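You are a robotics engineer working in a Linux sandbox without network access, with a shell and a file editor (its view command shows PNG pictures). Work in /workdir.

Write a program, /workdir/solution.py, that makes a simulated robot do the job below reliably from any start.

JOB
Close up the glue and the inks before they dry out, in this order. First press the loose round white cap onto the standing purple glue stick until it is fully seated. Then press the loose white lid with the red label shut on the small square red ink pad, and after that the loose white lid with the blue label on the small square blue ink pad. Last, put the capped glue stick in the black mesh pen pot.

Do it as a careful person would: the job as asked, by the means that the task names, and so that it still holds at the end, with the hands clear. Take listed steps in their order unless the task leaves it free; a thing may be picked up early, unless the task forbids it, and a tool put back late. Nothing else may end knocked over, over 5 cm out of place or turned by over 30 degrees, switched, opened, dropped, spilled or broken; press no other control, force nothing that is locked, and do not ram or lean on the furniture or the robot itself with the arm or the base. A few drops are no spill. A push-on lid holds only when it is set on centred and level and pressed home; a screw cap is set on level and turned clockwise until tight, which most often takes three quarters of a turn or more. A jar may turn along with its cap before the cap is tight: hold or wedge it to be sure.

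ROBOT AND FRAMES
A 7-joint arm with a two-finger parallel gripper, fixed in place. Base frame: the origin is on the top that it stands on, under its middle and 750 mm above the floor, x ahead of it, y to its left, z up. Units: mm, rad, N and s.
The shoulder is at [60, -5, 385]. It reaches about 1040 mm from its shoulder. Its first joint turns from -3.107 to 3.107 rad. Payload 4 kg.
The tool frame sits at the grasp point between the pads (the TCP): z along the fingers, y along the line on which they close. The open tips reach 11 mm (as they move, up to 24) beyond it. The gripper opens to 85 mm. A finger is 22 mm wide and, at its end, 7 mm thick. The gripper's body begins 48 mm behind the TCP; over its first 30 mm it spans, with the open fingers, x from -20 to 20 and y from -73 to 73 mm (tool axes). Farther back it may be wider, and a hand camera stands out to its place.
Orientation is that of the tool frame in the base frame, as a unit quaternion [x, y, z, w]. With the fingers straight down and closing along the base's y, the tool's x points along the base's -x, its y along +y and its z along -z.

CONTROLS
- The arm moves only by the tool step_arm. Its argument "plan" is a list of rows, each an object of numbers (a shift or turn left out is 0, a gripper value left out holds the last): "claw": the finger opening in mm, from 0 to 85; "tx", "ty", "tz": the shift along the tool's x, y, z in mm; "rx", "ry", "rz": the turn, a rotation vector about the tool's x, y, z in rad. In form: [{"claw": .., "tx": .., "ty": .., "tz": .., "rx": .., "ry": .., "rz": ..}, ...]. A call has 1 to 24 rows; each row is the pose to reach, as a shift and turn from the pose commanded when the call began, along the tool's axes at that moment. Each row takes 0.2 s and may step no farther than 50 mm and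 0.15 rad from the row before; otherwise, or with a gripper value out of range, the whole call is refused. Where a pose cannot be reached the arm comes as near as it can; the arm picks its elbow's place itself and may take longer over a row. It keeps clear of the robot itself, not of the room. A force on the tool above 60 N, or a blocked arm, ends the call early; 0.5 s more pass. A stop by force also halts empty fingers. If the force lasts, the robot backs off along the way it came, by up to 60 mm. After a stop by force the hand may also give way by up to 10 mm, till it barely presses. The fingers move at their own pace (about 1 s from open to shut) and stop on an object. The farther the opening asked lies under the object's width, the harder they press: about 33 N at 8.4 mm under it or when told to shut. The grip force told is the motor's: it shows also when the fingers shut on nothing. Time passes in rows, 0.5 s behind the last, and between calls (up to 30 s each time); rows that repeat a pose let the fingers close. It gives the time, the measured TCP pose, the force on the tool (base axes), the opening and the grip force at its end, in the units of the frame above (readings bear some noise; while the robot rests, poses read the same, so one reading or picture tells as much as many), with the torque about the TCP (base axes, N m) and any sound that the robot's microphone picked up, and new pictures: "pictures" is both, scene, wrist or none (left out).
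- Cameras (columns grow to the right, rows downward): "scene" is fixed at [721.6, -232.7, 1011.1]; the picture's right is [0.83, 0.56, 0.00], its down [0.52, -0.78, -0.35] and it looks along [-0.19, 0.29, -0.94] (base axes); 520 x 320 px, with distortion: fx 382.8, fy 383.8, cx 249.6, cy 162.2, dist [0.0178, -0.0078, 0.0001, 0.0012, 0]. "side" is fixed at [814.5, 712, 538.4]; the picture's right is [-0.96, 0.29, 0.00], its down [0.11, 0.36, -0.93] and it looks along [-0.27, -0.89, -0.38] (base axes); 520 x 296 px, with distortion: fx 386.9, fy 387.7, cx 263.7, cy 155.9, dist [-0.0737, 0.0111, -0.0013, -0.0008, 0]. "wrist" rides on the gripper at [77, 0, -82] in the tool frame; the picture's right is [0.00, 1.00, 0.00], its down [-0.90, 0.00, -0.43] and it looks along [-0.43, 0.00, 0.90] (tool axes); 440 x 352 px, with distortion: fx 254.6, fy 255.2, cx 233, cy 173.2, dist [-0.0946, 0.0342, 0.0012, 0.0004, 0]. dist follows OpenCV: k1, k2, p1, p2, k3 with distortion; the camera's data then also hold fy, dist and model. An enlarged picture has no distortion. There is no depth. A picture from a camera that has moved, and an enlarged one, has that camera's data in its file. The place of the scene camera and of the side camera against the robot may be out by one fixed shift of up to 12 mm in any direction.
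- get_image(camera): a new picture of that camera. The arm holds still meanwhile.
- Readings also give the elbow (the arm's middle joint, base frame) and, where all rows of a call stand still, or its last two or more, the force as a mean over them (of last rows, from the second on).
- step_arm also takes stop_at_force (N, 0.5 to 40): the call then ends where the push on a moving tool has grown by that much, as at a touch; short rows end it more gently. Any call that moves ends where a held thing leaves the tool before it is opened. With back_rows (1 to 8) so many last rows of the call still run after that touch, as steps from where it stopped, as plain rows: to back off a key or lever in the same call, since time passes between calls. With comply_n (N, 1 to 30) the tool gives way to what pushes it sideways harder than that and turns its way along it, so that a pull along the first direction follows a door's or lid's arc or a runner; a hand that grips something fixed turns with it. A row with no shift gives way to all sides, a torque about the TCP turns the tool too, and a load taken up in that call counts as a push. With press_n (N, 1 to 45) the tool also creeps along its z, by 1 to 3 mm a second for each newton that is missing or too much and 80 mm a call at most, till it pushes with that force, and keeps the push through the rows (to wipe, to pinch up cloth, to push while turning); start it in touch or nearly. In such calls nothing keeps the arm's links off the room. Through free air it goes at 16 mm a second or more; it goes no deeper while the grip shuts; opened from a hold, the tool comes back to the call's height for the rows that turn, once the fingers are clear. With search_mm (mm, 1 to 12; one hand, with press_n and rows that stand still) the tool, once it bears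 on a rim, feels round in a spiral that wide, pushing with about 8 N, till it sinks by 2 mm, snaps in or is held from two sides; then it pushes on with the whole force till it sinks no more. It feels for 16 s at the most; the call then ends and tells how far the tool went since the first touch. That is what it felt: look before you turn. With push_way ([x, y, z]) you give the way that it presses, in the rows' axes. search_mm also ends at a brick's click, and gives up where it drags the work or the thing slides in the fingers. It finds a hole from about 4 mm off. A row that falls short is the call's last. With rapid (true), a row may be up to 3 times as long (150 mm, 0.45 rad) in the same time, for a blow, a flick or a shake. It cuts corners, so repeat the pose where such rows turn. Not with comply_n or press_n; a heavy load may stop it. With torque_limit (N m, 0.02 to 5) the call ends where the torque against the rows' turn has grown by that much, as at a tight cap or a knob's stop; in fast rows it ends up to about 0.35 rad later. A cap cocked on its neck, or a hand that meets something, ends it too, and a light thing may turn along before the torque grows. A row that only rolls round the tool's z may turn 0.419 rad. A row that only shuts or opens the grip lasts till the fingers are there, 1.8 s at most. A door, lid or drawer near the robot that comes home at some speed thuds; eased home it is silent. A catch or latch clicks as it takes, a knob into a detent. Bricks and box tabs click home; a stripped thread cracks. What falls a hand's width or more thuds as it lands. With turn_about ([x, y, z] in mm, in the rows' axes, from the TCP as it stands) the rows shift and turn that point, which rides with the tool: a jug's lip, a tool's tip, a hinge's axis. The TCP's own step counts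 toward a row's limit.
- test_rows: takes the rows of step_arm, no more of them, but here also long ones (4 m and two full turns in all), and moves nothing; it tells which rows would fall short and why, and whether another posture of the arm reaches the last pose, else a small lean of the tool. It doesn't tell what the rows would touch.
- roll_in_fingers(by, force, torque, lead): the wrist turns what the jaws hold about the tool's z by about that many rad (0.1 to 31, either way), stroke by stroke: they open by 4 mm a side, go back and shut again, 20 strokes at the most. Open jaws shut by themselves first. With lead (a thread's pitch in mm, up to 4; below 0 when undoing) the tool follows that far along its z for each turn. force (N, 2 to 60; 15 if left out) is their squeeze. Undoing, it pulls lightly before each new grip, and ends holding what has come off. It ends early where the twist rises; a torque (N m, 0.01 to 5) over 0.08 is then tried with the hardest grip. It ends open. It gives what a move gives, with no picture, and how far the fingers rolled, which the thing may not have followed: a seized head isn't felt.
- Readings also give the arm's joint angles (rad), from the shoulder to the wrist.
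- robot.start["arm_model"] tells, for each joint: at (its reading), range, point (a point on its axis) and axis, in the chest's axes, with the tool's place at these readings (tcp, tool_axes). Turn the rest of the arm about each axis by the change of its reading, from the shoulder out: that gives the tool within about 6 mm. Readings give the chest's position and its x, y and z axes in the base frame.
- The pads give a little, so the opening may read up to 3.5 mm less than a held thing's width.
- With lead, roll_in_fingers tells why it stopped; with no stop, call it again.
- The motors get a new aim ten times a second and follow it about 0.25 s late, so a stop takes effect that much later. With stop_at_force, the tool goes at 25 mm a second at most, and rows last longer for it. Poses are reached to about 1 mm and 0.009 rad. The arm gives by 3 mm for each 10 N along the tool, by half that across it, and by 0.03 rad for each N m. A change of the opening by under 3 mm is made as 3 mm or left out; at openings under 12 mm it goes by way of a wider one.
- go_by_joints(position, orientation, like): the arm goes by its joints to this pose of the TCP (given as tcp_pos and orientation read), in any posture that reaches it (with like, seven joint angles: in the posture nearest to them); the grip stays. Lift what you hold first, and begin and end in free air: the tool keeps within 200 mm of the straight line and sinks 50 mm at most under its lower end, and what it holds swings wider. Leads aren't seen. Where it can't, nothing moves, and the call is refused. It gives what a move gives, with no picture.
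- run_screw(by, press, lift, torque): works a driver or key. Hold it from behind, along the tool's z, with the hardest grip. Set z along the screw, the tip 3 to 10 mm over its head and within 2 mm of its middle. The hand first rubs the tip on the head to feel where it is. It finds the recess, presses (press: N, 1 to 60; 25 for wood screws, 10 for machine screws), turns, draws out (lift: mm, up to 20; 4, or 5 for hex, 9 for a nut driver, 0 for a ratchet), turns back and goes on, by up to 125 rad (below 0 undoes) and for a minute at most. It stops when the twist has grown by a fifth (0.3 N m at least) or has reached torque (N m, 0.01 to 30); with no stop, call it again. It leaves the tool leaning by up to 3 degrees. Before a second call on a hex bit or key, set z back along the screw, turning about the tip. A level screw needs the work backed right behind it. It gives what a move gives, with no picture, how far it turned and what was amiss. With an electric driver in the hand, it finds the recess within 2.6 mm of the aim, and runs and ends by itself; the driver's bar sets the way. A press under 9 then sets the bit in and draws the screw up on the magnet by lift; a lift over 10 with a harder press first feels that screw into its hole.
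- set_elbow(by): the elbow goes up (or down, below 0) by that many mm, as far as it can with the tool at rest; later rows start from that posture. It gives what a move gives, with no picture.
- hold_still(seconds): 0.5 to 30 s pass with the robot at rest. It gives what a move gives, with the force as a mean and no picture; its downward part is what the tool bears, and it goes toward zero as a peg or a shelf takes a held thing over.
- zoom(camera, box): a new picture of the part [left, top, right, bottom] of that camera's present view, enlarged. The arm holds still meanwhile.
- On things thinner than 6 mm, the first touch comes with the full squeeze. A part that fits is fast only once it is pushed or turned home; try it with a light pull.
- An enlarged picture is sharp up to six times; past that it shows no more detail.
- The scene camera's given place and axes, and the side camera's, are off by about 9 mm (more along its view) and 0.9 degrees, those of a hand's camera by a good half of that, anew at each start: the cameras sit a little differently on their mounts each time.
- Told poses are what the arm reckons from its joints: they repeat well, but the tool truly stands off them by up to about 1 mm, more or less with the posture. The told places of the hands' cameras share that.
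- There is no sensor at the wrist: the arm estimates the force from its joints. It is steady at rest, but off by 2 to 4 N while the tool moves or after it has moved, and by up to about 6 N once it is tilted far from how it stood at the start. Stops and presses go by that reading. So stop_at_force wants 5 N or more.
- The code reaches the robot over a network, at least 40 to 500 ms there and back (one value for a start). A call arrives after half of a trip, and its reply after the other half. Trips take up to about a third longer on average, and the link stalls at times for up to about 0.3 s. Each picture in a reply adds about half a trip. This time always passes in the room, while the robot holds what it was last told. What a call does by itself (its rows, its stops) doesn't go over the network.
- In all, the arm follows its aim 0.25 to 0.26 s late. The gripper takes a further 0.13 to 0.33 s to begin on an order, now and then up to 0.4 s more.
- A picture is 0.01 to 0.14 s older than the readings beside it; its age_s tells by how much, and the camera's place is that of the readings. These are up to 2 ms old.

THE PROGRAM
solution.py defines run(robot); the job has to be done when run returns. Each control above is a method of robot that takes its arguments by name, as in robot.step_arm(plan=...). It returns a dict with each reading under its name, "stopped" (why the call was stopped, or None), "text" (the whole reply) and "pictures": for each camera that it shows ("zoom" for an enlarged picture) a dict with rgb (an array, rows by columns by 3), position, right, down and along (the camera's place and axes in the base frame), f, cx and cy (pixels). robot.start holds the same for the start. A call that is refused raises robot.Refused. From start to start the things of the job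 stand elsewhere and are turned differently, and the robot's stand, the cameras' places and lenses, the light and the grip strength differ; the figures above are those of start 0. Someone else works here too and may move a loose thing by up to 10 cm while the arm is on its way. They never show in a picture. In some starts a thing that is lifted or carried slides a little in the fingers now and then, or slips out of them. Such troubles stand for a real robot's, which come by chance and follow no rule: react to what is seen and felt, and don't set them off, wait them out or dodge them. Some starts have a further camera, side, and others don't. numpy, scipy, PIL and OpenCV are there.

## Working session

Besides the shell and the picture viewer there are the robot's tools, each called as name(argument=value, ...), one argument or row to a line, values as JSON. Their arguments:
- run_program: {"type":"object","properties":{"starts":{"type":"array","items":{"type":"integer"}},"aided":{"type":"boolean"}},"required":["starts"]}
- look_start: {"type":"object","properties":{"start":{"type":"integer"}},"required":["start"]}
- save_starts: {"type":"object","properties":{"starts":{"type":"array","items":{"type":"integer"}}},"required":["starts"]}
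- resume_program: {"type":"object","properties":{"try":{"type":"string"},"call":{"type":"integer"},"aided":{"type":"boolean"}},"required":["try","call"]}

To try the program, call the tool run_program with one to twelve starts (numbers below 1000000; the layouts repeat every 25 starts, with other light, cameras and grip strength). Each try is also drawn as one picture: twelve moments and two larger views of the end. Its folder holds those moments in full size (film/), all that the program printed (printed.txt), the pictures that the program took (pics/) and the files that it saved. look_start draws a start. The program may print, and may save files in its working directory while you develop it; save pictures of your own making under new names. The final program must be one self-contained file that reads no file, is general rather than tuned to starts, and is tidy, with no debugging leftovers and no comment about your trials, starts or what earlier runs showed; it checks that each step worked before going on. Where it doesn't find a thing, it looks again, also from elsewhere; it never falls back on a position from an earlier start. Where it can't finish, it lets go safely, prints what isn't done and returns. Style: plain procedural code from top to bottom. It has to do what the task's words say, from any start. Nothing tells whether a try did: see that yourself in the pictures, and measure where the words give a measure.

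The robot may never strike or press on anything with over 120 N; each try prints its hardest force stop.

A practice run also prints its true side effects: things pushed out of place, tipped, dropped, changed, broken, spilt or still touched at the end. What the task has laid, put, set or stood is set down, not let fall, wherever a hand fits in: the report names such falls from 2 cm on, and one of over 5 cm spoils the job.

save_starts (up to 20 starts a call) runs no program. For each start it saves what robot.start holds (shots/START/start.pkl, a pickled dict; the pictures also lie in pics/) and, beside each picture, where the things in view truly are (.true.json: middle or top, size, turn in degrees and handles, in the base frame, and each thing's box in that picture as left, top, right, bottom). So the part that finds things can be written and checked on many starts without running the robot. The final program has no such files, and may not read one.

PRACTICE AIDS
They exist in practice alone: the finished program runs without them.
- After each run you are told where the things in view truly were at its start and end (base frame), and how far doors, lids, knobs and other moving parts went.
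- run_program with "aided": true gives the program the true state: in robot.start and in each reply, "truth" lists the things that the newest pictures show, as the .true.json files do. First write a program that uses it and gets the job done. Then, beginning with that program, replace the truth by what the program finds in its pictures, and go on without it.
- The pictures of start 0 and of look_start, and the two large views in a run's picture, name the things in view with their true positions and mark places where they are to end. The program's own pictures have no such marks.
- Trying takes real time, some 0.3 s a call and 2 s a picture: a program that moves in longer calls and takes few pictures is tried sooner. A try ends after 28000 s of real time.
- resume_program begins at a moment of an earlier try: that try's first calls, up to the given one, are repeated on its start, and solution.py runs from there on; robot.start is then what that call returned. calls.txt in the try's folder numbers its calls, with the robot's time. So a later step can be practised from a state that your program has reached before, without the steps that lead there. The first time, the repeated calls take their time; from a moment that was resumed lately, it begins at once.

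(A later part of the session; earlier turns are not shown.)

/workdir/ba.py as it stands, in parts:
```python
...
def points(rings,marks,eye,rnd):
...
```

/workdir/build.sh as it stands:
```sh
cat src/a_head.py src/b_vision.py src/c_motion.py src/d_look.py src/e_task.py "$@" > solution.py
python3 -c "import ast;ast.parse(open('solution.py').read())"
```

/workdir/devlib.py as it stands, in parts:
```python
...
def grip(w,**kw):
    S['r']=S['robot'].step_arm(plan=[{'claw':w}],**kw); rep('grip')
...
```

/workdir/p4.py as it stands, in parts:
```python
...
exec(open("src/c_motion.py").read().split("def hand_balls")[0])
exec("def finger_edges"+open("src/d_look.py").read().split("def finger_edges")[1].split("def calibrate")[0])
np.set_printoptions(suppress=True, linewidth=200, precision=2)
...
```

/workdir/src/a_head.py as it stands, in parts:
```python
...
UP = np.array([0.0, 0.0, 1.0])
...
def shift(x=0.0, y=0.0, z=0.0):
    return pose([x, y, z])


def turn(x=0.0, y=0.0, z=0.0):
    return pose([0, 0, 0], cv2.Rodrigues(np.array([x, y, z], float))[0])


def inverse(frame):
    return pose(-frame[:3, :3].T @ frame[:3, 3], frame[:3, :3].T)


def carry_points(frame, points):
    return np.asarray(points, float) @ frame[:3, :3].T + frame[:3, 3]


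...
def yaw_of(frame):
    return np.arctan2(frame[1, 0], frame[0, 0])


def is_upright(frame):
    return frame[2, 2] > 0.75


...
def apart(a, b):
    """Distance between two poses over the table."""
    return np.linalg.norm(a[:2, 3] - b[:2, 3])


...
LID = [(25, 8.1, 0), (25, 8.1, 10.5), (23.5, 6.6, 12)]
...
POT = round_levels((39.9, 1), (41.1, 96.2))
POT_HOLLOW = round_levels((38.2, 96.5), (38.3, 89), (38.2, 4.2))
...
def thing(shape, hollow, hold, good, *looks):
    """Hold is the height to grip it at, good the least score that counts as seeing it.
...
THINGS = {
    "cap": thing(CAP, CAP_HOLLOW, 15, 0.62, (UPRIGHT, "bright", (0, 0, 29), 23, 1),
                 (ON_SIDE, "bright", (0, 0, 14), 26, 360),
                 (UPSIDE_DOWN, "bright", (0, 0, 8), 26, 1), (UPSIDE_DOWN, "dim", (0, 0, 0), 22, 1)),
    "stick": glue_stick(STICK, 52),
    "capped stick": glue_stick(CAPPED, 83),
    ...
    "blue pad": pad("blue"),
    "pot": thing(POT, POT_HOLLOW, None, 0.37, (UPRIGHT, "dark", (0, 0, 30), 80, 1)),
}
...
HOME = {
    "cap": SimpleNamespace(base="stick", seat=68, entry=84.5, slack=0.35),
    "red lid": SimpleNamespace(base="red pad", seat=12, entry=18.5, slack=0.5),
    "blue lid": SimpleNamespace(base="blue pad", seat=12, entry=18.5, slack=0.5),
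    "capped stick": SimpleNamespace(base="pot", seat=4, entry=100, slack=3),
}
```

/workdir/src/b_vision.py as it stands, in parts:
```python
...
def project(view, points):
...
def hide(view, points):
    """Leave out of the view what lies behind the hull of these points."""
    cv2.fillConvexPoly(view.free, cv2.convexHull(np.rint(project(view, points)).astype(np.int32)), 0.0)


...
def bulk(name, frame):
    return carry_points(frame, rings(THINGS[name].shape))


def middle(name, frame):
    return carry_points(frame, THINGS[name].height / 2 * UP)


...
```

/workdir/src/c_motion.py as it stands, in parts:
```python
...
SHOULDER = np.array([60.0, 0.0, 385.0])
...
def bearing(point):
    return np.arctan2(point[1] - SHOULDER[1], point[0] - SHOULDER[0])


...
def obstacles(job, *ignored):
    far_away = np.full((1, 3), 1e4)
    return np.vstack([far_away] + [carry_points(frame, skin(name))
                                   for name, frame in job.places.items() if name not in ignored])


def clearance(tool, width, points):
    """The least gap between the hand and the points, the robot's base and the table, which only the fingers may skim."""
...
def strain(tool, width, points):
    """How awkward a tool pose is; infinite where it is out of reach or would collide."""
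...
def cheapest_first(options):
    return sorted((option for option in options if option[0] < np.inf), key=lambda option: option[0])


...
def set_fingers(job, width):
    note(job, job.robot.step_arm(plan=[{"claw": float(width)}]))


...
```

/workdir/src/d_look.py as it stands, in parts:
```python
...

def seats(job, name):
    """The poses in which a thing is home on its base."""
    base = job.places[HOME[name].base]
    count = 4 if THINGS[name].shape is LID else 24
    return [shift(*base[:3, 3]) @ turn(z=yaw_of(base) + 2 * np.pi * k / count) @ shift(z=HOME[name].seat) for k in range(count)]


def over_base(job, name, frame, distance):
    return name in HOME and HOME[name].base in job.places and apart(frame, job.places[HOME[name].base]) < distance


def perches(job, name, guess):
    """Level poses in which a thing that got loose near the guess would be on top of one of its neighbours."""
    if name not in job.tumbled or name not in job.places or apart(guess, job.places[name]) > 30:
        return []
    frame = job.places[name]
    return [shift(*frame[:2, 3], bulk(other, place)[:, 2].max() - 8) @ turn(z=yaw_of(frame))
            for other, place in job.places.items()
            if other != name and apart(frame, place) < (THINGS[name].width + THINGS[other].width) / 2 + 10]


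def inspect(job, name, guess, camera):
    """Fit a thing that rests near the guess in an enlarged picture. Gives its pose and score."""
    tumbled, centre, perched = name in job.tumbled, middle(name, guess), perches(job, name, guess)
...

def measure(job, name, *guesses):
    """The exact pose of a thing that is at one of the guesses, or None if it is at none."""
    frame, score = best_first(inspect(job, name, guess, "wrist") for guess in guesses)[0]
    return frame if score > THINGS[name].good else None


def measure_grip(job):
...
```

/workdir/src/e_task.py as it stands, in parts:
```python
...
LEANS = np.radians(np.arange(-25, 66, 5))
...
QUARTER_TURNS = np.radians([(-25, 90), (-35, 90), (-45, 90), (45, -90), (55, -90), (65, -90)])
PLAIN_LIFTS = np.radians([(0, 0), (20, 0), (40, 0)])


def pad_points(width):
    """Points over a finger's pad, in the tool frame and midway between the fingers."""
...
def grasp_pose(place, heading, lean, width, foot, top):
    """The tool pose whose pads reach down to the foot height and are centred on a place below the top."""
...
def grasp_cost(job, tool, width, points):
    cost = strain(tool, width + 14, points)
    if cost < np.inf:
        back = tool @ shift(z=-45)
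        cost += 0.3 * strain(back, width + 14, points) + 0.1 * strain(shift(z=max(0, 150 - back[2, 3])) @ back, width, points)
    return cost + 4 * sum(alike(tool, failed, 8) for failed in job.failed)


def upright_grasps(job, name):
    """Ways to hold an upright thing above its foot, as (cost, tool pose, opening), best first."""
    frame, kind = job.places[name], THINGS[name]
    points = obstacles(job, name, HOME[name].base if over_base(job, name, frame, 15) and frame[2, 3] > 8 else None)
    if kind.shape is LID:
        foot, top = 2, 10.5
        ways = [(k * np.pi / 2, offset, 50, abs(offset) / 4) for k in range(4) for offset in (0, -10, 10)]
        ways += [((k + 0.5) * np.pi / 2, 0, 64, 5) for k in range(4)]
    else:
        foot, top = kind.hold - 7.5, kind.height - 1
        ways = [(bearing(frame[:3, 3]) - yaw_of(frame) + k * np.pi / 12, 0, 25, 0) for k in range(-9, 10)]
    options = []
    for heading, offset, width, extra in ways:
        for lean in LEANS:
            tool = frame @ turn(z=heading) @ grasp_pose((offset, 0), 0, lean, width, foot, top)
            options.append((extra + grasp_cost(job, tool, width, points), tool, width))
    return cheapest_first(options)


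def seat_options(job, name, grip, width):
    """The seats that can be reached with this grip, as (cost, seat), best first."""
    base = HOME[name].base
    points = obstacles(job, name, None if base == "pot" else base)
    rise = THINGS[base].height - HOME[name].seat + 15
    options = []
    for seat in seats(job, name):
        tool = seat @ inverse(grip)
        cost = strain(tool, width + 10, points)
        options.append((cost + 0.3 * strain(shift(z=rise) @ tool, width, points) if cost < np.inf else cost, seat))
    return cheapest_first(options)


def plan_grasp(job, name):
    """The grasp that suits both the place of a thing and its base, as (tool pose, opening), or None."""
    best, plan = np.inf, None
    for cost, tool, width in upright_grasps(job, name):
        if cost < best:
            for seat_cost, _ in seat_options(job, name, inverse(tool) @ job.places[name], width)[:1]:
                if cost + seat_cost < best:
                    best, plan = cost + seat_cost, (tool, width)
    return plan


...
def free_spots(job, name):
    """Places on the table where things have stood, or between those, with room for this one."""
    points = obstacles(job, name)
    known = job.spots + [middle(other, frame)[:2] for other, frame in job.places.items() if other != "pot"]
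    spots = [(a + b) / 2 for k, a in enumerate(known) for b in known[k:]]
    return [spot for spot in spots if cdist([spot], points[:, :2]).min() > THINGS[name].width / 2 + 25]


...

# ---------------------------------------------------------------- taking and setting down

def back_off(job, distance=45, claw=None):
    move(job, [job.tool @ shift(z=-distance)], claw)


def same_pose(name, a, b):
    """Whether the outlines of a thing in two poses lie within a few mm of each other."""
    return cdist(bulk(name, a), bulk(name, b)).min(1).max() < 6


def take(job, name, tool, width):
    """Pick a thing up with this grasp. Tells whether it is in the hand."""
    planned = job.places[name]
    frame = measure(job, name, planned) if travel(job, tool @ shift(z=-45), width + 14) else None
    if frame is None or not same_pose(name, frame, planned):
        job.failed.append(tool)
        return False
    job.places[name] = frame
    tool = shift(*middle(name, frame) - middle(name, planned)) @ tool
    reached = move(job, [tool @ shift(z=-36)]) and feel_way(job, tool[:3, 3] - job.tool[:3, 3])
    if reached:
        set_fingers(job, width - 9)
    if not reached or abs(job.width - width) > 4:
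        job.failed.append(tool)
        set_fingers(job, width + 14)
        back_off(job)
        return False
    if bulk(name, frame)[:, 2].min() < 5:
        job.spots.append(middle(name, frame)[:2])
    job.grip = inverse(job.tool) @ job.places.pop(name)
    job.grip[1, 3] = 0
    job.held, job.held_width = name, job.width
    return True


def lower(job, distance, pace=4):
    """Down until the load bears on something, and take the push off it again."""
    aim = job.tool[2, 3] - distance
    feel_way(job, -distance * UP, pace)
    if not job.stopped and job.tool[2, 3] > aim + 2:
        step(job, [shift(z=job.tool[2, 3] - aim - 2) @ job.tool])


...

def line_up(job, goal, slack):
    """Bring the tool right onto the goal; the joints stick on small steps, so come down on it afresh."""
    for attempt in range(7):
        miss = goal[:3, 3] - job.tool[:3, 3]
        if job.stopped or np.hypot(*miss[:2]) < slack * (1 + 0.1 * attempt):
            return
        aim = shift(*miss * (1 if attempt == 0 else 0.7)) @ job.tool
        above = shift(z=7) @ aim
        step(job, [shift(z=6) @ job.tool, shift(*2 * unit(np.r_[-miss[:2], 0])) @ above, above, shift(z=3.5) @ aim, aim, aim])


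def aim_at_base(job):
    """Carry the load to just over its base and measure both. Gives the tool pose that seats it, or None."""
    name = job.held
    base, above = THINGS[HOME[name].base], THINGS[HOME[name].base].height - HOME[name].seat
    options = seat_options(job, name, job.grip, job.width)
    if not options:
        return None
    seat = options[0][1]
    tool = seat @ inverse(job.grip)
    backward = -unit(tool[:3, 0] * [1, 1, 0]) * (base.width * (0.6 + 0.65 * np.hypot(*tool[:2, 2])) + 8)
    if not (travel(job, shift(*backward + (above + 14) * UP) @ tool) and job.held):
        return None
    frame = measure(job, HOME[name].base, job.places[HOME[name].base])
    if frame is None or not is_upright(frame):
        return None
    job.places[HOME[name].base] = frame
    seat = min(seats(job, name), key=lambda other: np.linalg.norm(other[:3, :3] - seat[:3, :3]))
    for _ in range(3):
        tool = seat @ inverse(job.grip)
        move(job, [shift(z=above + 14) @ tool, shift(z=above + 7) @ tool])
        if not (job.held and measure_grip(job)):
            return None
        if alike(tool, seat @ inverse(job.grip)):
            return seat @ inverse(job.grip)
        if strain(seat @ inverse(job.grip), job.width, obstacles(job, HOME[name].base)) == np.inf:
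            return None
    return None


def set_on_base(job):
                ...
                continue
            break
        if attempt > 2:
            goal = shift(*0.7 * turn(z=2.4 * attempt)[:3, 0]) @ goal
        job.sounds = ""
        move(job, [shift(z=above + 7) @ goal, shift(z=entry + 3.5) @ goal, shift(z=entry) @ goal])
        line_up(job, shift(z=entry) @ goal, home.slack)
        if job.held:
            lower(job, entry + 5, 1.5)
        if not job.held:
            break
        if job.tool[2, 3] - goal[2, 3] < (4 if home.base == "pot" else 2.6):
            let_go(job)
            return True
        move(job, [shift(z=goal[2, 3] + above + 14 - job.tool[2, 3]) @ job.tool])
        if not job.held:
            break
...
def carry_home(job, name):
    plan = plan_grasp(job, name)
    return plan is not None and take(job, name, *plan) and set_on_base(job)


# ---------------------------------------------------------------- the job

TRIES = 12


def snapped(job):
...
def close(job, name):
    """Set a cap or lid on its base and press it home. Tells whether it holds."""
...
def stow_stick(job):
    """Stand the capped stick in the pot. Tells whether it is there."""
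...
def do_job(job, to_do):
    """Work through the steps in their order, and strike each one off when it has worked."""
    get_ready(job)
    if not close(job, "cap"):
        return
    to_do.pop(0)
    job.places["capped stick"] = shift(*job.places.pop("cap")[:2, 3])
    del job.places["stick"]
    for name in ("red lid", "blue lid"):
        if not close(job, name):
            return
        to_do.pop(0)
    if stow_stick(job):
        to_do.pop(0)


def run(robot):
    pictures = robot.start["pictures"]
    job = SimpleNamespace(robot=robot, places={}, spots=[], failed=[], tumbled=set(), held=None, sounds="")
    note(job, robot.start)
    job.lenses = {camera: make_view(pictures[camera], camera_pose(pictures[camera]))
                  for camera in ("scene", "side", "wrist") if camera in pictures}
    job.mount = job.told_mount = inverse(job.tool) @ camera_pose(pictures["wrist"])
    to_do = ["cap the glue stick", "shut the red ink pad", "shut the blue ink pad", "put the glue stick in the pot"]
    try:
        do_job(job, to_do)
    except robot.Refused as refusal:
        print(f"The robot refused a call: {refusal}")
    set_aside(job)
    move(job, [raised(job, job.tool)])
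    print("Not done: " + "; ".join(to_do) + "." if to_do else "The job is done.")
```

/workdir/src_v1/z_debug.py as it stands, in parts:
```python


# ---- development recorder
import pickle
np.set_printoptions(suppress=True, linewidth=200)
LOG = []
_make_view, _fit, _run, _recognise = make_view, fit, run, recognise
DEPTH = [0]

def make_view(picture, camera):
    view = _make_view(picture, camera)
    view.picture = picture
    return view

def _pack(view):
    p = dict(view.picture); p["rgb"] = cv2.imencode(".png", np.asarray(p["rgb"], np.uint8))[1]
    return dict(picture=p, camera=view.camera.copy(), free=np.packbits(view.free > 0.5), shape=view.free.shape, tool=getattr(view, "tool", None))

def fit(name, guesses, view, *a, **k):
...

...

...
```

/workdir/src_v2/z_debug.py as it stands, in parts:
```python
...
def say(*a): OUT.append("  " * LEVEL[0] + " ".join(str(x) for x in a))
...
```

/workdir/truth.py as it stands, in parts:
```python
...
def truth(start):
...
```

View /workdir/m.png

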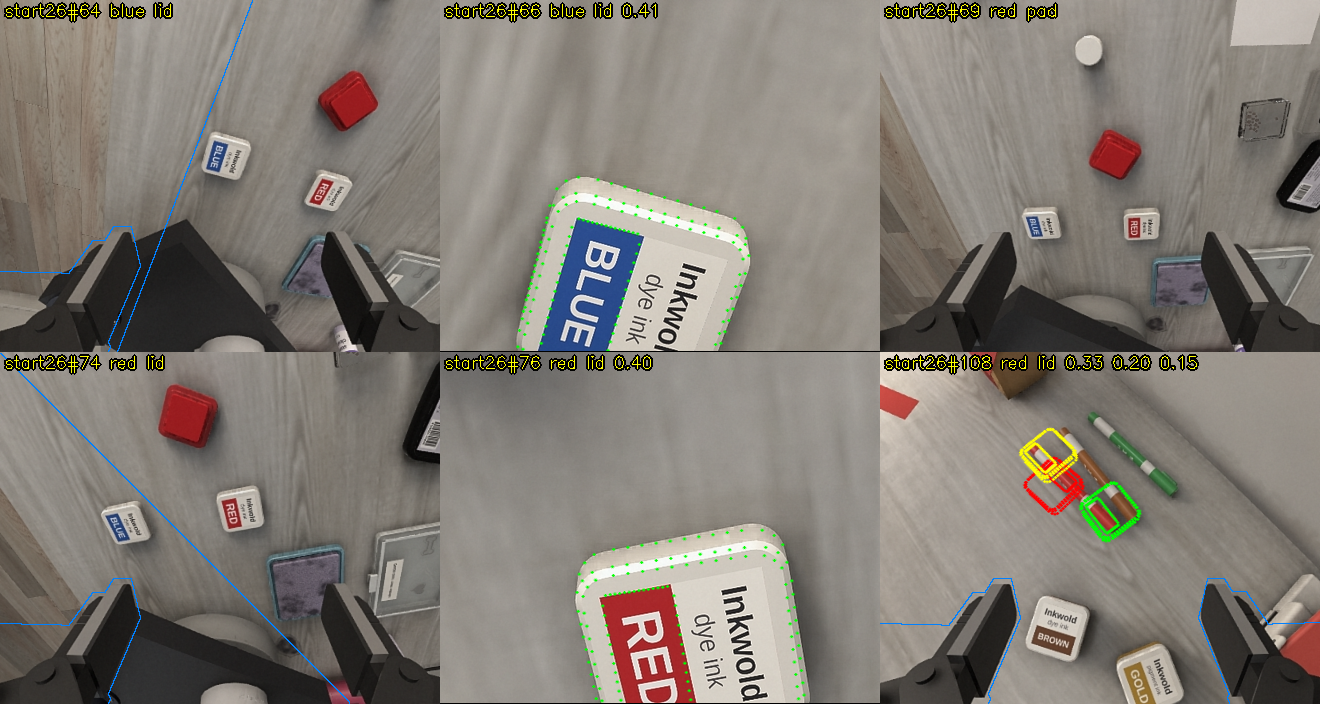

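```bash
cd /workdir && python3 - <<'E'
p='src/b_vision.py'; s=open(p).read()
s=s.replace('''    cv2.fillConvexPoly(view.free, cv2.convexHull(np.rint(project(view, points)).astype(np.int32)), 0.0)''','''    points = points[carry_points(inverse(view.camera), points)[:, 2] > 10]
    if len(points) > 2:
        cv2.fillConvexPoly(view.free, cv2.convexHull(np.rint(project(view, points)).astype(np.int32)), 0.0)''')
open(p,'w').write(s)
p='src/d_look.py'; s=open(p).read()
s=s.replace('''for guess in guesses)[0]
    return frame if score''','''for guess in guesses)[0]
    if score > 0.4 * THINGS[name].good and not any(same_pose(name, frame, guess) for guess in guesses):
        frame, score = inspect(job, name, frame, "wrist")
    return frame if score''')
s=s.replace('''def measure(job, name, *guesses):''','''def same_pose(name, a, b):
    """Whether the outlines of a thing in two poses lie within a few mm of each other."""
    return cdist(bulk(name, a), bulk(name, b)).min(1).max() < 6


def measure(job, name, *guesses):''')
open(p,'w').write(s)
p='src/e_task.py'; s=open(p).read()
a=s.index('def same_pose'); b=s.index('def take(')
s=s[:a]+s[b:]
open(p,'w').write(s)
E
python3 - <<'E'
from truth import truth
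import numpy as np
N={"cap":"purple glue stick cap","stick":"purple glue stick","rlid":"red ink pad lid","blid":"blue ink pad lid","rpad":"red ink pad","bpad":"blue ink pad","pot":"pen pot"}
for s in range(15):
    T=truth(s)
    print(s, " ".join(f"{k} {np.hypot(T[n]['centre'][0]-60,T[n]['centre'][1]):4.0f}@{np.degrees(np.arctan2(T[n]['centre'][1],T[n]['centre'][0]-60)):4.0f}" if n in T else f"{k}    -     " for k,n in N.items()))
E
cat > env.py <<'E'
from rep import *
exec(open("src/e_task.py").read())
def job_with(**pl):
    j = SimpleNamespace(places={k.replace("_", " "): shift(*v[:2]) @ turn(z=v[2] if len(v) > 2 else 0) for k, v in pl.items()}, failed=[], tumbled=set(), spots=[], held=None, width=85)
    return j
def lean(t): return np.degrees(np.arccos(-t[2, 2]))
for name, base in (("capped_stick", "pot"), ("cap", "stick"), ("red_lid", "red_pad")):
    for r in (200, 220, 250, 880, 920, 950, 965, 980, 1000, 1020):
        j = job_with(**{name: (550, -150), base: (60 + r, 0, 0.6)}); n = name.replace("_", " ")
        p = plan_grasp(j, n)
        if p is None: print(name, r, None); continue
        g = inverse(p[0]) @ j.places[n]; o = seat_options(j, n, g, p[1])[0]; t = o[1] @ inverse(g)
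        print(name, r, "lean %.0f cost %.1f stretch %.0f gap %.0f" % (lean(t), o[0], np.linalg.norm(t[:3, 3] - 309.5 * t[:3, 2] - SHOULDER), clearance(t, p[1] + 10, obstacles(j, n, None if base == "pot" else base.replace("_", " ")))))
E
python3 env.py
```

```text
0 cap    -      stick  750@ -11 rlid    -      blid  380@  -2 rpad  576@ -19 bpad  479@  -1 pot  843@  -2
1 cap  467@  44 stick  727@  54 rlid  245@  31 blid  261@  63 rpad  350@  41 bpad  575@  54 pot  823@  46
2 cap  589@  10 stick  315@   8 rlid    -      blid    -      rpad  922@   6 bpad  739@  -8 pot  225@  12
3 cap  510@ -11 stick  732@   7 rlid    -      blid  280@  -2 rpad  379@   6 bpad  514@  12 pot  832@ -27
4 cap    -      stick  685@  29 rlid    -      blid  261@  63 rpad  499@  55 bpad  466@  70 pot  855@  45
5 cap    -      stick  809@   7 rlid  399@ -22 blid  380@  -2 rpad  542@ -20 bpad  514@  -9 pot  760@   2
6 cap  345@  17 stick  423@  13 rlid  580@  15 blid  550@   1 rpad  486@  23 bpad  449@ -11 pot  275@  40
7 cap  442@ -85 stick  402@ -46 rlid    -      blid  662@ -94 rpad  614@ -77 bpad  439@ -76 pot  233@-105
8 cap  393@  15 stick  523@   5 rlid  628@  14 blid  600@   1 rpad  303@  31 bpad  360@ -16 pot  222@  -8
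9 cap  345@  17 stick  425@  -9 rlid  580@  15 blid  550@   1 rpad  312@  -6 bpad  262@  13 pot  233@  49
10 cap  470@  63 stick  501@  45 rlid  704@  61 blid  670@  49 rpad  565@  66 bpad  570@  49 pot  283@  88
11 cap    -      stick  410@  39 rlid    -      blid    -      rpad  662@  -4 bpad  907@   2 pot  360@  19
12 cap  510@ -11 stick  805@  -2 rlid  309@ -29 blid  280@  -2 rpad  416@ -27 bpad  374@  11 pot  615@  -1
13 cap  510@ -11 stick  517@ -18 rlid  309@ -29 blid  280@  -2 rpad  656@ -13 bpad  530@   3 pot  961@  -4
14 cap  589@  10 stick  360@  39 rlid    -      blid    -      rpad  674@  15 bpad  859@  -6 pot  294@  23
capped_stick 200 lean 15 cost 4.8 stretch 284 gap 10
capped_stick 220 lean 10 cost 4.8 stretch 277 gap 10
capped_stick 250 lean 5 cost 4.4 stretch 279 gap 10
capped_stick 880 lean 35 cost 6.5 stretch 697 gap 8
capped_stick 920 lean 40 cost 8.8 stretch 716 gap 7
capped_stick 950 lean 50 cost 11.2 stretch 711 gap 3
capped_stick 965 lean 50 cost 14.2 stretch 726 gap 3
capped_stick 980 None
capped_stick 1000 None
capped_stick 1020 None
cap 200 lean 15 cost 1.4 stretch 283 gap 98
cap 220 lean 15 cost 1.0 stretch 303 gap 98
cap 250 lean 5 cost 1.0 stretch 279 gap 99
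cap 880 lean 35 cost 2.4 stretch 697 gap 94
cap 920 lean 45 cost 3.1 stretch 697 gap 90
cap 950 lean 50 cost 4.1 stretch 712 gap 87
cap 965 lean 55 cost 4.7 stretch 714 gap 85
cap 980 lean 60 cost 5.8 stretch 719 gap 82
cap 1000 None
cap 1020 None
red_lid 200 lean 20 cost 1.5 stretch 302 gap 37
red_lid 220 lean 15 cost 1.2 stretch 296 gap 38
red_lid 250 lean 10 cost 0.9 stretch 301 gap 39
red_lid 880 lean 45 cost 4.8 stretch 717 gap 29
red_lid 920 lean 45 cost 4.1 stretch 714 gap 30
red_lid 950 lean 55 cost 5.6 stretch 719 gap 24
red_lid 965 lean 60 cost 7.7 stretch 726 gap 21
red_lid 980 None
red_lid 1000 None
red_lid 1020 None
```

```bash
cd /workdir && python3 - <<'E'
p='src/d_look.py'; s=open(p).read()
a=s.index('def seats('); b=s.index('def over_base(')
s=s[:a]+s[b:]
open(p,'w').write(s)
p='src/e_task.py'; s=open(p).read()
a=s.index('def seat_options('); b=s.index('def plan_grasp(')
s=s[:a]+'''def seats(job, name):
    """The poses in which a thing may be let go on its base, as (cost, pose)."""
    base = job.places[HOME[name].base]
    yaws = yaw_of(base) + np.arange(4) * np.pi / 2 if THINGS[name].shape is LID else np.arange(24) * np.pi / 12
    inward = -turn(z=bearing(base[:3, 3]))[:3, 0]
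    return [(high / 2, shift(*base[:3, 3] + near * inward + (HOME[name].seat + high) * UP) @ turn(z=yaw))
            for near, high in (POT_RELEASES if HOME[name].base == "pot" else [(0, 0)]) for yaw in yaws]


def seat_options(job, name, grip, width):
    """The seats that can be reached with this grip, as (cost, seat), best first."""
    base = HOME[name].base
    points = obstacles(job, name, None if base == "pot" else base)
    rise = THINGS[base].height - HOME[name].seat + 15
    options = []
    for cost, seat in seats(job, name):
        tool = seat @ inverse(grip)
        cost += strain(tool, width + 10, points)
        options.append((cost + 0.3 * strain(shift(z=rise) @ tool, width, points) if cost < np.inf else cost, seat))
    return cheapest_first(options)


'''+s[b:]
s=s.replace('''PLAIN_LIFTS = np.radians([(0, 0), (20, 0), (40, 0)])
''','''PLAIN_LIFTS = np.radians([(0, 0), (20, 0), (40, 0)])
# Where the leaning hand does not fit into a far pot, it lets go this much nearer and higher.
POT_RELEASES = [(0, 0), (0, 8), (0, 16), (14, 28)]
''')
s=s.replace('''    seat = min(seats(job, name), key=lambda other: np.linalg.norm(other[:3, :3] - seat[:3, :3]))''','''    seat = min((other for _, other in seats(job, name)), key=lambda other: np.linalg.norm((other - seat) * [99, 99, 99, 1]))''')
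s=s.replace('''            lower(job, entry + 5, 1.5)''','''            short = (goal @ job.grip)[2, 3] - job.places[home.base][2, 3] - home.seat
            lower(job, entry + max(5 - short, 0), 1.5)''')
open(p,'w').write(s)
E
time python3 env.py | head -10
cat > mc.py <<'E'
from rep import *
exec(open("src/e_task.py").read())
from multiprocessing import Pool
import time
def lean(t): return np.degrees(np.arccos(-t[2, 2]))
def one(seed):
    rng = np.random.default_rng(seed)
    x0, sgn = [(330, -1), (430, -1), (670, 1), (620, 1), (870, 1)][rng.integers(5)]
    pl = {"cap": (x0 - 230 * sgn, 100 * sgn), "red lid": (x0, 150 * sgn), "blue lid": (x0 - 10 * sgn, 10 * sgn)}
    W = {"cap": 13, "red lid": 33, "blue lid": 33, "stick": 13, "red pad": 33, "blue pad": 33, "pot": 42}
    for n in ("pot", "stick", "red pad", "blue pad"):
        while True:
            p = np.array([rng.uniform(200, 1040), rng.uniform(-90, 230) * sgn]); r = np.hypot(p[0] - 60, p[1])
            if 220 < r < (975 if n == "pot" else 945) and all(np.linalg.norm(p - q) > W[n] + W[m] + 25 for m, q in pl.items()): break
        pl[n] = p
    j = SimpleNamespace(places={k: shift(*v) @ turn(z=rng.uniform(0, 6.3) if "pad" in k else np.pi * (sgn < 0)) for k, v in pl.items()}, failed=[], tumbled=set(), spots=[], held=None, width=85)
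    out = []
    for n in ("cap", "red lid", "blue lid", "capped stick"):
        t0 = time.time(); p = plan_grasp(j, n); base = HOME[n].base
        info = f"{seed} {n} " + " ".join(f"{k}{np.round(v[:2,3])}" for k, v in j.places.items())
        if p is None: out.append(("noplan", n, len(upright_grasps(j, n)), info))
        j.places[n] = shift(z=HOME[n].seat) @ j.places[base]
        if base != "pot":
            top = carry_points(j.places[n], THINGS[n].height * UP); points = obstacles(j, n, base)
            tools = [grasp_pose(top, bearing(top) + heading, l, 0, top[2], top[2] + 0.6) for heading in np.radians(np.arange(-90, 91, 15)) for l in LEANS]
            if not cheapest_first((strain(tool, 0, points) + 0.3 * strain(shift(z=30) @ tool, 0, points), tool) for tool in tools): out.append(("nopress", n, 0, info))
        if n == "cap": j.places["capped stick"] = j.places.pop("stick"); del j.places["cap"]
    return out
if __name__ == "__main__":
    with Pool(2) as p: R = p.map(one, range(int(sys.argv[1]), int(sys.argv[2])))
    print(sum(map(bool, R)), "of", len(R))
    for r in sum(R, []): print(*r)
E
time timeout 560 python3 mc.py 0 100
```

```text
capped_stick 200 lean 15 cost 4.8 stretch 284 gap 9
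capped_stick 220 lean 10 cost 4.8 stretch 277 gap 10
capped_stick 250 lean 5 cost 4.4 stretch 279 gap 10
capped_stick 880 lean 35 cost 6.5 stretch 697 gap 8
capped_stick 920 lean 40 cost 8.8 stretch 716 gap 7
capped_stick 950 lean 50 cost 11.1 stretch 710 gap 10
capped_stick 965 lean 55 cost 12.4 stretch 712 gap 8
capped_stick 980 lean 60 cost 15.0 stretch 716 gap 5
capped_stick 1000 lean 65 cost 19.1 stretch 727 gap 10
capped_stick 1020 None
11 of 100
noplan blue lid 58 27 blue lid red lid[863.  87.] blue lid[340. -10.] pot[464.  51.] red pad[863.  87.] blue pad[992. -39.] capped stick[ 472. -208.]
noplan red lid 107 30 red lid red lid[ 330. -150.] blue lid[340. -10.] pot[560.  60.] red pad[929. -14.] blue pad[697.  10.] capped stick[ 698. -160.]
noplan red lid 107 35 red lid red lid[ 330. -150.] blue lid[340. -10.] pot[ 585. -209.] red pad[ 963. -169.] blue pad[501.  90.] capped stick[995.  59.]
noplan blue lid 227 43 blue lid red lid[579. 216.] blue lid[660.  10.] pot[905.  98.] red pad[579. 216.] blue pad[949.  -1.] capped stick[389. 151.]
noplan blue lid 198 59 blue lid red lid[335. -88.] blue lid[610.  10.] pot[894. -53.] red pad[335. -88.] blue pad[985.  46.] capped stick[517. -30.]
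noplan red lid 208 62 red lid red lid[670. 150.] blue lid[660.  10.] pot[828. 160.] red pad[934. 175.] blue pad[398. 175.] capped stick[978.  74.]
nopress red lid 0 62 red lid red lid[670. 150.] blue lid[660.  10.] pot[828. 160.] red pad[934. 175.] blue pad[398. 175.] capped stick[978.  74.]
noplan blue lid 81 65 blue lid red lid[ 222. -212.] blue lid[340. -10.] pot[635. -30.] red pad[ 222. -212.] blue pad[ 920. -111.] capped stick[ 392. -211.]
noplan blue lid 2 66 blue lid red lid[568.  57.] blue lid[860.  10.] pot[782. -67.] red pad[568.  57.] blue pad[963. 163.] capped stick[724.  61.]
noplan red lid 107 69 red lid red lid[ 330. -150.] blue lid[340. -10.] pot[ 643. -187.] red pad[886. -84.] blue pad[567.  87.] capped stick[817. -63.]
noplan red lid 89 94 red lid red lid[ 330. -150.] blue lid[340. -10.] pot[ 863. -141.] red pad[945.  -8.] blue pad[491. -74.] capped stick[420. -91.]
noplan blue lid 81 97 blue lid red lid[ 777. -212.] blue lid[340. -10.] pot[1022.   32.] red pad[ 777. -212.] blue pad[907.  72.] capped stick[827.  79.]
real	0m35.676s
user	0m35.281s
sys	0m0.083s

real	5m7.480s
user	10m7.651s
sys	0m0.114s
```

```bash
cd /workdir && python3 - <<'E'
s=open('mc.py').read()
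s=s.replace('''        if p is None: out.append(("noplan", n, len(upright_grasps(j, n)), info))''','''        if p is None:
            good = []
            for h, w in [(k * np.pi / 4, 64 if k % 2 else 50) for k in range(2)]:
                for l in np.radians(np.arange(-25, 76, 5)):
                    g = inverse(grasp_pose((0, 0), h, l, w, 2, 10.5))
                    for o in seat_options(j, n, g, w)[:1]: good.append(f"w{w} l{np.degrees(l):.0f} c{o[0]:.0f}")
            b = j.places[base]
            out.append(("noplan", n, seed, "r %.0f yawoff %.0f" % (np.hypot(b[0, 3] - 60, b[1, 3]), (np.degrees(yaw_of(b) - bearing(b[:3, 3])) + 45) % 90 - 45), good))''')
s=s.replace('range(int(sys.argv[1]), int(sys.argv[2]))','eval(sys.argv[1])')
open('mc.py','w').write(s)
E
time python3 mc.py "[27,30,35,43,59,62,65,66,69,94,97]"
```

```text
11 of 11
noplan blue lid 27 r 933 yawoff 43 ['w64 l45 c6', 'w64 l50 c4', 'w64 l55 c4', 'w64 l60 c4', 'w64 l65 c5', 'w64 l70 c6', 'w64 l75 c10']
noplan red lid 30 r 869 yawoff -37 ['w50 l40 c6', 'w50 l45 c4', 'w50 l50 c4', 'w50 l55 c4', 'w50 l60 c4', 'w50 l65 c5', 'w50 l70 c7', 'w50 l75 c10', 'w64 l30 c4', 'w64 l35 c2', 'w64 l40 c3', 'w64 l45 c3', 'w64 l50 c3', 'w64 l55 c4', 'w64 l60 c4', 'w64 l65 c5', 'w64 l70 c6', 'w64 l75 c10']
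noplan red lid 35 r 919 yawoff 26 ['w50 l50 c7', 'w50 l55 c5', 'w50 l60 c5', 'w50 l65 c6', 'w50 l70 c7', 'w64 l45 c6', 'w64 l50 c4', 'w64 l55 c4', 'w64 l60 c4', 'w64 l65 c5', 'w64 l70 c6', 'w64 l75 c10']
noplan blue lid 43 r 889 yawoff -28 []
noplan blue lid 59 r 926 yawoff 37 []
noplan red lid 62 r 891 yawoff -4 []
nopress red lid 0 62 red lid red lid[670. 150.] blue lid[660.  10.] pot[828. 160.] red pad[934. 175.] blue pad[398. 175.] capped stick[978.  74.]
noplan blue lid 65 r 867 yawoff -25 ['w50 l30 c7', 'w50 l35 c3', 'w50 l40 c3', 'w50 l45 c3', 'w50 l50 c4', 'w50 l55 c4', 'w50 l60 c4', 'w50 l65 c5', 'w64 l30 c6', 'w64 l35 c3', 'w64 l40 c3', 'w64 l45 c3', 'w64 l50 c3', 'w64 l55 c4', 'w64 l60 c4', 'w64 l65 c5', 'w64 l70 c6', 'w64 l75 c10']
noplan blue lid 66 r 918 yawoff 40 ['w64 l40 c6', 'w64 l45 c3', 'w64 l50 c3', 'w64 l55 c4', 'w64 l60 c4', 'w64 l65 c5', 'w64 l70 c6', 'w64 l75 c10']
noplan red lid 69 r 830 yawoff -19 []
noplan red lid 94 r 885 yawoff -31 ['w50 l40 c7', 'w50 l45 c4', 'w50 l50 c4', 'w50 l55 c4', 'w50 l60 c4', 'w50 l65 c5', 'w50 l70 c7', 'w50 l75 c10', 'w64 l35 c4', 'w64 l40 c3', 'w64 l45 c4', 'w64 l50 c6', 'w64 l55 c8', 'w64 l60 c10', 'w64 l65 c11', 'w64 l70 c12', 'w64 l75 c13']
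noplan blue lid 97 r 850 yawoff -2 []
real	0m35.419s
user	1m8.573s
sys	0m0.139s
```

```bash
cd /workdir && python3 - <<'E'
p='src/e_task.py'; s=open(p).read()
a=s.index('    if kind.shape is LID:\n        foot, top = 2'); b=s.index('def seats(')
s=s[:a]+'''    foot, top = kind.hold - 7.5, kind.height - 1
    headings = bearing(frame[:3, 3]) - yaw_of(frame) + np.arange(-9, 10) * np.pi / 12
    if kind.shape is LID:
        foot, top = 2, 10.5
        ways = [(k * np.pi / 2, (along, 0), 50, abs(along) / 4) for k in range(4) for along in (0, -10, 10)]
        ways += [((k + 0.5) * np.pi / 2, (0, 0), 64, 5) for k in range(4)]
    elif kind.shape is POT:
        ways = [(heading, (0, wall), 5, 0) for heading in headings for wall in (-39, 39)]
    else:
        ways = [(heading, (0, 0), 25, 0) for heading in headings]
    options = []
    for heading, place, width, extra in ways:
        for lean in LEANS:
            tool = frame @ turn(z=heading) @ grasp_pose(place, 0, lean, width, foot, top)
            options.append((extra + grasp_cost(job, tool, width, points), tool, width))
    return cheapest_first(options)


'''+s[b:]
s=s.replace('''    job.places[name] = frame
    tool = shift(*middle(name, frame) - middle(name, planned)) @ tool''','''    job.places[name], sideways = frame, (inverse(tool) @ planned)[1, 3]
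    tool = shift(*middle(name, frame) - middle(name, planned)) @ tool''')
s=s.replace("set_fingers(job, width - 9)","set_fingers(job, max(width - 9, 0))")
s=s.replace('''    if bulk(name, frame)[:, 2].min() < 5:''','''    if bulk(name, frame)[:, 2].min() < 5 and name != "pot":''')
s=s.replace("    job.grip[1, 3] = 0\n","    job.grip[1, 3] = sideways\n")
s=s.replace('''def line_up(''','''def relocate(job, name, spots):
    """Carry an upright thing, without turning it, to the first of these spots in reach. Tells whether there is one."""
    frame, points, grasps = job.places[name], obstacles(job, name), upright_grasps(job, name)
    for spot in spots if grasps else []:
        landing = shift(*spot) @ turn(z=yaw_of(frame))
        options = [(cost + grasp_cost(job, landing @ inverse(frame) @ tool, width, points), tool, width)
                   for cost, tool, width in grasps]
        for _, tool, width in cheapest_first(options)[:1]:
            if take(job, name, tool, width):
                put_down(job, landing)
            return True
    return False


def make_room(job, name):
    """Move a thing to where one grasp serves to take it home, or else move a tall thing out of the way."""
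    ends = np.array([job.places[name][:2, 3], job.places[HOME[name].base][:2, 3]])

    def serves(spot):
        places = {**job.places, name: shift(*spot) @ turn(z=yaw_of(job.places[name]))}
        return plan_grasp(SimpleNamespace(places=places, failed=[]), name) is not None

    spots = sorted(free_spots(job, name), key=lambda spot: np.linalg.norm(spot - ends.mean(0)))
    if relocate(job, name, filter(serves, spots[:6])):
        return
    tall = [other for other in ("capped stick", "pot") if other in job.places and other not in (name, HOME[name].base)]
    for other in sorted(tall, key=lambda other: cdist([job.places[other][:2, 3]], ends).min()):
        if locate(job, other) and is_upright(job.places[other]):
            place = job.places[other]
            spots = sorted(free_spots(job, other),
                           key=lambda spot: np.linalg.norm(spot - place[:2, 3]) - 10 * min(cdist([spot], ends).min(), 220))
            if relocate(job, other, spots):
                job.borrowed.setdefault(other, place)
                return


def put_pot_back(job):
    """Return the pot to its place if it was moved out of the way. Tells whether it stands there."""
    for _ in range(TRIES):
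        if "pot" not in job.borrowed:
            return True
        if not locate(job, "pot"):
            break
        if apart(job.places["pot"], job.borrowed["pot"]) < 15:
            del job.borrowed["pot"]
        elif not relocate(job, "pot", [job.borrowed["pot"][:2, 3]]):
            break
    return False


def line_up(''')
s=s.replace('''    plan = plan_grasp(job, name)
    return plan is not None''','''    plan = plan_grasp(job, name)
    if plan is None:
        make_room(job, name)
    return plan is not None''')
s=s.replace('''# ---------------------------------------------------------------- the job

TRIES = 12

''','''# ---------------------------------------------------------------- the job
''')
s=s.replace('''# ---------------------------------------------------------------- taking and setting down
''','''# ---------------------------------------------------------------- taking and setting down

TRIES = 12

''')
a=s.index('    if not close(job, "cap"):'); b=s.index('    if stow_stick(job):')
s=s[:a]+'''    for name in ("cap", "red lid", "blue lid"):
        shut = close(job, name)
        if not put_pot_back(job):
            print("The pot is not back in its place.")
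        if not shut:
            return
        to_do.pop(0)
        if name == "cap":
            job.places["capped stick"] = shift(*job.places.pop("cap")[:2, 3])
            del job.places["stick"]
'''+s[b:]
s=s.replace("spots=[], failed=[], tumbled=set()","spots=[], borrowed={}, failed=[], tumbled=set()")
open(p,'w').write(s)
p='src/a_head.py'; s=open(p).read()
s=s.replace('thing(POT, POT_HOLLOW, None, 0.37','thing(POT, POT_HOLLOW, 86, 0.37')
open(p,'w').write(s)
E
grep -n "the job$" -A4 src/e_task.py
cat > mc2.py <<'E'
from rep import *
exec(open("src/e_task.py").read())
from multiprocessing import Pool
import time
LOGS = []
def take(job, name, tool, width):
    job.grip = inverse(tool) @ job.places[name]; job.held = name
    if name != "pot": job.spots.append(job.places[name][:2, 3])
    LOGS.append(f"take {name} {job.places[name][:2,3].round()} l{np.degrees(np.arccos(-tool[2,2])):.0f} w{width}"); del job.places[name]; return True
def put_down(job, frame): job.places[job.held] = frame; LOGS.append(f"-> {frame[:2,3].round()}"); job.held = None
def locate(job, name): return True
def one(seed):
    rng = np.random.default_rng(seed); LOGS.clear(); t0 = time.time()
    x0, sgn = [(330, -1), (430, -1), (670, 1), (620, 1), (870, 1)][rng.integers(5)]
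    pl = {"cap": (x0 - 230 * sgn, 100 * sgn), "red lid": (x0, 150 * sgn), "blue lid": (x0 - 10 * sgn, 10 * sgn)}
    W = {"cap": 13, "red lid": 33, "blue lid": 33, "stick": 13, "red pad": 33, "blue pad": 33, "pot": 42}
    for n in ("pot", "stick", "red pad", "blue pad"):
        while True:
            p = np.array([rng.uniform(200, 1040), rng.uniform(-90, 230) * sgn]); r = np.hypot(p[0] - 60, p[1])
            if 220 < r < (975 if n == "pot" else 945) and all(np.linalg.norm(p - q) > W[n] + W[m] + 25 for m, q in pl.items()): break
        pl[n] = p
    j = SimpleNamespace(places={k: shift(*v) @ turn(z=rng.uniform(0, 6.3) if "pad" in k else np.pi * (sgn < 0)) for k, v in pl.items()}, failed=[], tumbled=set(), spots=[], held=None, width=85, borrowed={})
    for n in ("cap", "red lid", "blue lid", "capped stick"):
        for k in range(4):
            p = plan_grasp(j, n); base = HOME[n].base
            if p is not None: break
            LOGS.append(f"[room {n}]"); make_room(j, n)
        else: LOGS.append("FAIL")
        j.spots.append(j.places[n][:2, 3])
        j.places[n] = shift(z=HOME[n].seat) @ j.places[base]
        if base != "pot":
            top = carry_points(j.places[n], THINGS[n].height * UP); points = obstacles(j, n, base)
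            tools = [grasp_pose(top, bearing(top) + heading, l, 0, top[2], top[2] + 0.6) for heading in np.radians(np.arange(-90, 91, 15)) for l in LEANS]
            if not cheapest_first((strain(tool, 0, points) + 0.3 * strain(shift(z=30) @ tool, 0, points), tool) for tool in tools): LOGS.append("NOPRESS")
            if not put_pot_back(j): LOGS.append("NOTBACK")
        if n == "cap": j.places["capped stick"] = j.places.pop("stick"); del j.places["cap"]
    return f"{seed} {time.time()-t0:.0f}s " + " ".join(LOGS) if LOGS else ""
if __name__ == "__main__":
    with Pool(2) as p:
        for r in p.imap(one, eval(sys.argv[1])):
            if r: print(r, flush=True)
E
time python3 mc2.py "[27,30,35,43,59,62,65,66,69,94,97]"
```

```text
349:# ---------------------------------------------------------------- the job
350-
351-def snapped(job):
352-    return job.sounds.rfind("snap") > job.sounds.rfind("pop")
353-
27 13s [room blue lid] take blue lid [340. -10.] l0 w50 -> [666. -25.]
30 12s [room red lid] take red lid [ 330. -150.] l0 w50 -> [629. -82.]
35 3s [room red lid] take red lid [ 330. -150.] l0 w50 -> [651. -90.]
43 7s [room blue lid] take pot [905.  98.] l25 w5 -> [484. 183.] take pot [484. 183.] l25 w5 -> [905.  98.]
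59 9s [room blue lid] take capped stick [517. -30.] l0 w25 -> [362.   6.] [room blue lid] take pot [894. -53.] l25 w5 -> [797.  28.] take pot [797.  28.] l25 w5 -> [894. -53.]
62 6s [room red lid] take pot [828. 160.] l15 w5 -> [819.  42.] take pot [819.  42.] l15 w5 -> [828. 160.]
65 12s [room blue lid] take blue lid [340. -10.] l0 w50 -> [ 625. -131.]
66 8s [room blue lid] take blue lid [860.  10.] l20 w50 -> [865.  80.]
69 14s [room red lid] take capped stick [817. -63.] l10 w25 -> [692.  12.]
94 6s [room red lid] take red lid [ 330. -150.] l0 w50 -> [637. -79.]
97 3s [room blue lid] take blue lid [340. -10.] l0 w50 -> [623.  31.]
real	0m48.226s
user	1m32.188s
sys	0m0.147s
```

```bash
cd /workdir && cat > src/y_room.py <<'E'

# ---- development: force the fallbacks
_plan_grasp, _make_room = plan_grasp, make_room
FORCED = set()
def plan_grasp(job, name):
    if hasattr(job, "robot") and name in ("red lid", "blue lid") and name not in FORCED:
        return None
    return _plan_grasp(job, name)
def make_room(job, name):
    FORCED.add(name); say("DROP room", name)
    if name == "red lid":
        locate(job, "pot"); place = job.places["pot"]
        ends = np.array([job.places[name][:2, 3], job.places[HOME[name].base][:2, 3]])
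        spots = sorted(free_spots(job, "pot"), key=lambda spot: np.linalg.norm(spot - place[:2, 3]) - 10 * min(cdist([spot], ends).min(), 220))
        if relocate(job, "pot", spots): job.borrowed["pot"] = place
    else:
        _make_room(job, name)
E
sh build.sh src/z_debug.py src/y_room.py
```

```text
(no output)
```

run_program(
  starts=[38,51],
)

```text
start 38: the program ran to its end; ended at 517 s after 326 calls; force stops 0; side effects: pen pot was pushed out of place; picture: runs/027_start38/film.png
truly, at the start (base frame, mm): purple glue stick middle [552.0, -160.0, 44.0], turned -152.0 degrees; red ink pad middle [699.0, -149.0, 10.0], turned -139.0 degrees; blue ink pad middle [589.0, 31.0, 10.0], turned -125.0 degrees; pen pot middle [1019.0, -69.0, 49.0], turned -31.0 degrees; purple glue stick cap middle [560.0, -100.0, 15.0], turned 180.0 degrees; small acrylic block middle [480.0, -286.0, 12.0], turned -175.0 degrees; white card scrap middle [610.0, -283.0, 0.0], its own corners [[665.0, -242.0, 0.0], [557.0, -241.0, 0.0], [556.0, -325.0, 0.0], [664.0, -326.0, 0.0]], 100% lying open; red ink pad lid middle [330.0, -150.0, 6.0], turned 180.0 degrees; blue ink pad lid middle [340.0, -10.0, 6.0], turned 180.0 degrees; dog stamp middle [498.0, -372.0, 19.0], turned 180.0 degrees; large acrylic block middle [497.0, -373.0, 9.0], turned 0.0 degrees
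truly, at the end (base frame, mm): purple glue stick middle [552.0, -160.0, 44.0], turned -152.0 degrees; red ink pad middle [699.0, -149.0, 10.0], turned -139.0 degrees; blue ink pad middle [589.0, 30.0, 10.0], turned -125.0 degrees; pen pot middle [1095.0, -75.0, 49.0], turned -41.0 degrees; stamping platform lid middle [1040.0, -245.0, 14.0], turned to -0.3 degrees (shut 0.0, open 180.0); stamping platform middle [1040.0, -249.0, 9.0], turned 180.0 degrees; woof word stamp middle [1035.0, -265.0, 10.0], turned 0.0 degrees; red ink pad lid middle [699.0, -149.0, 18.0], turned 131.0 degrees; cream card middle [1230.0, -191.0, 0.0], its own corners [[1280.0, -150.0, 0.0], [1175.0, -157.0, 0.0], [1180.0, -231.0, 0.0], [1285.0, -224.0, 0.0]], 100% lying open; kraft card offcut middle [960.0, -425.0, 0.0], its own corners [[1000.0, -431.0, 0.0], [945.0, -388.0, 0.0], [920.0, -420.0, 0.0], [975.0, -463.0, 0.0]], 100% lying open; blue ink pad lid middle [589.0, 30.0, 18.0], turned 145.0 degrees; purple glue stick cap middle [552.0, -160.0, 83.0], turned 106.0 degrees
truly, parts that move: stamping platform lid turns from 0 (shut) to 180 (open) degrees: -0.3 at the start, -0.3 to -0.3 on the way, -0.3 at the end; stamp case lid turns from 0 (shut) to 178 (open) degrees: -0 at the start, -0 to -0 on the way, -0 at the end
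The pot is not back in its place.
The pot is not back in its place.
Not done: put the glue stick in the pot.

start 51: the program ran to its end; ended at 287 s after 232 calls; force stops 0; side effects: none; picture: runs/027_start51/film.png
truly, at the start (base frame, mm): purple glue stick middle [485.0, 590.0, 44.0], turned -40.0 degrees; red ink pad middle [325.0, 229.0, 10.0], turned 13.0 degrees; blue ink pad middle [396.0, 467.0, 10.0], turned 52.0 degrees; pen pot middle [630.0, 593.0, 49.0], turned 136.0 degrees; blue ink pad lid middle [177.0, 233.0, 6.0], turned -135.0 degrees; purple glue stick cap middle [396.0, 325.0, 15.0], turned -135.0 degrees; red ink pad lid middle [269.0, 127.0, 6.0], turned -135.0 degrees
truly, at the end (base frame, mm): purple glue stick middle [627.0, 597.0, 48.0], turned -40.0 degrees; red ink pad middle [325.0, 229.0, 10.0], turned 13.0 degrees; blue ink pad middle [396.0, 467.0, 10.0], turned 52.0 degrees; pen pot middle [627.0, 597.0, 49.0], turned 156.0 degrees; purple glue stick cap middle [627.0, 597.0, 87.0], turned -127.0 degrees; blue ink pad lid middle [396.0, 467.0, 18.0], turned -128.0 degrees; white card scrap middle [561.0, 232.0, 0.0], its own corners [[570.0, 299.0, 0.0], [493.0, 223.0, 0.0], [552.0, 164.0, 0.0], [629.0, 240.0, 0.0]], 100% lying open; stamping platform lid middle [838.0, 562.0, 14.0], turned to -0.3 degrees (shut 0.0, open 180.0); stamping platform middle [841.0, 559.0, 9.0], turned -135.0 degrees; woof word stamp middle [849.0, 545.0, 10.0], turned 45.0 degrees; red ink pad lid middle [325.0, 229.0, 18.0], turned -167.0 degrees; small acrylic block middle [471.0, 137.0, 12.0], turned -130.0 degrees; kraft card offcut middle [909.0, 378.0, 0.0], its own corners [[941.0, 402.0, 0.0],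 [871.0, 394.0, 0.0], [876.0, 354.0, 0.0], [946.0, 363.0, 0.0]], 100% lying open
truly, parts that move: stamping platform lid turns from 0 (shut) to 180 (open) degrees: -0.3 at the start, -0.3 to -0.3 on the way, -0.3 at the end; stamp case lid turns from 0 (shut) to 178 (open) degrees: -0 at the start, -0 to -0 on the way, -0 at the end
The job is done.
```

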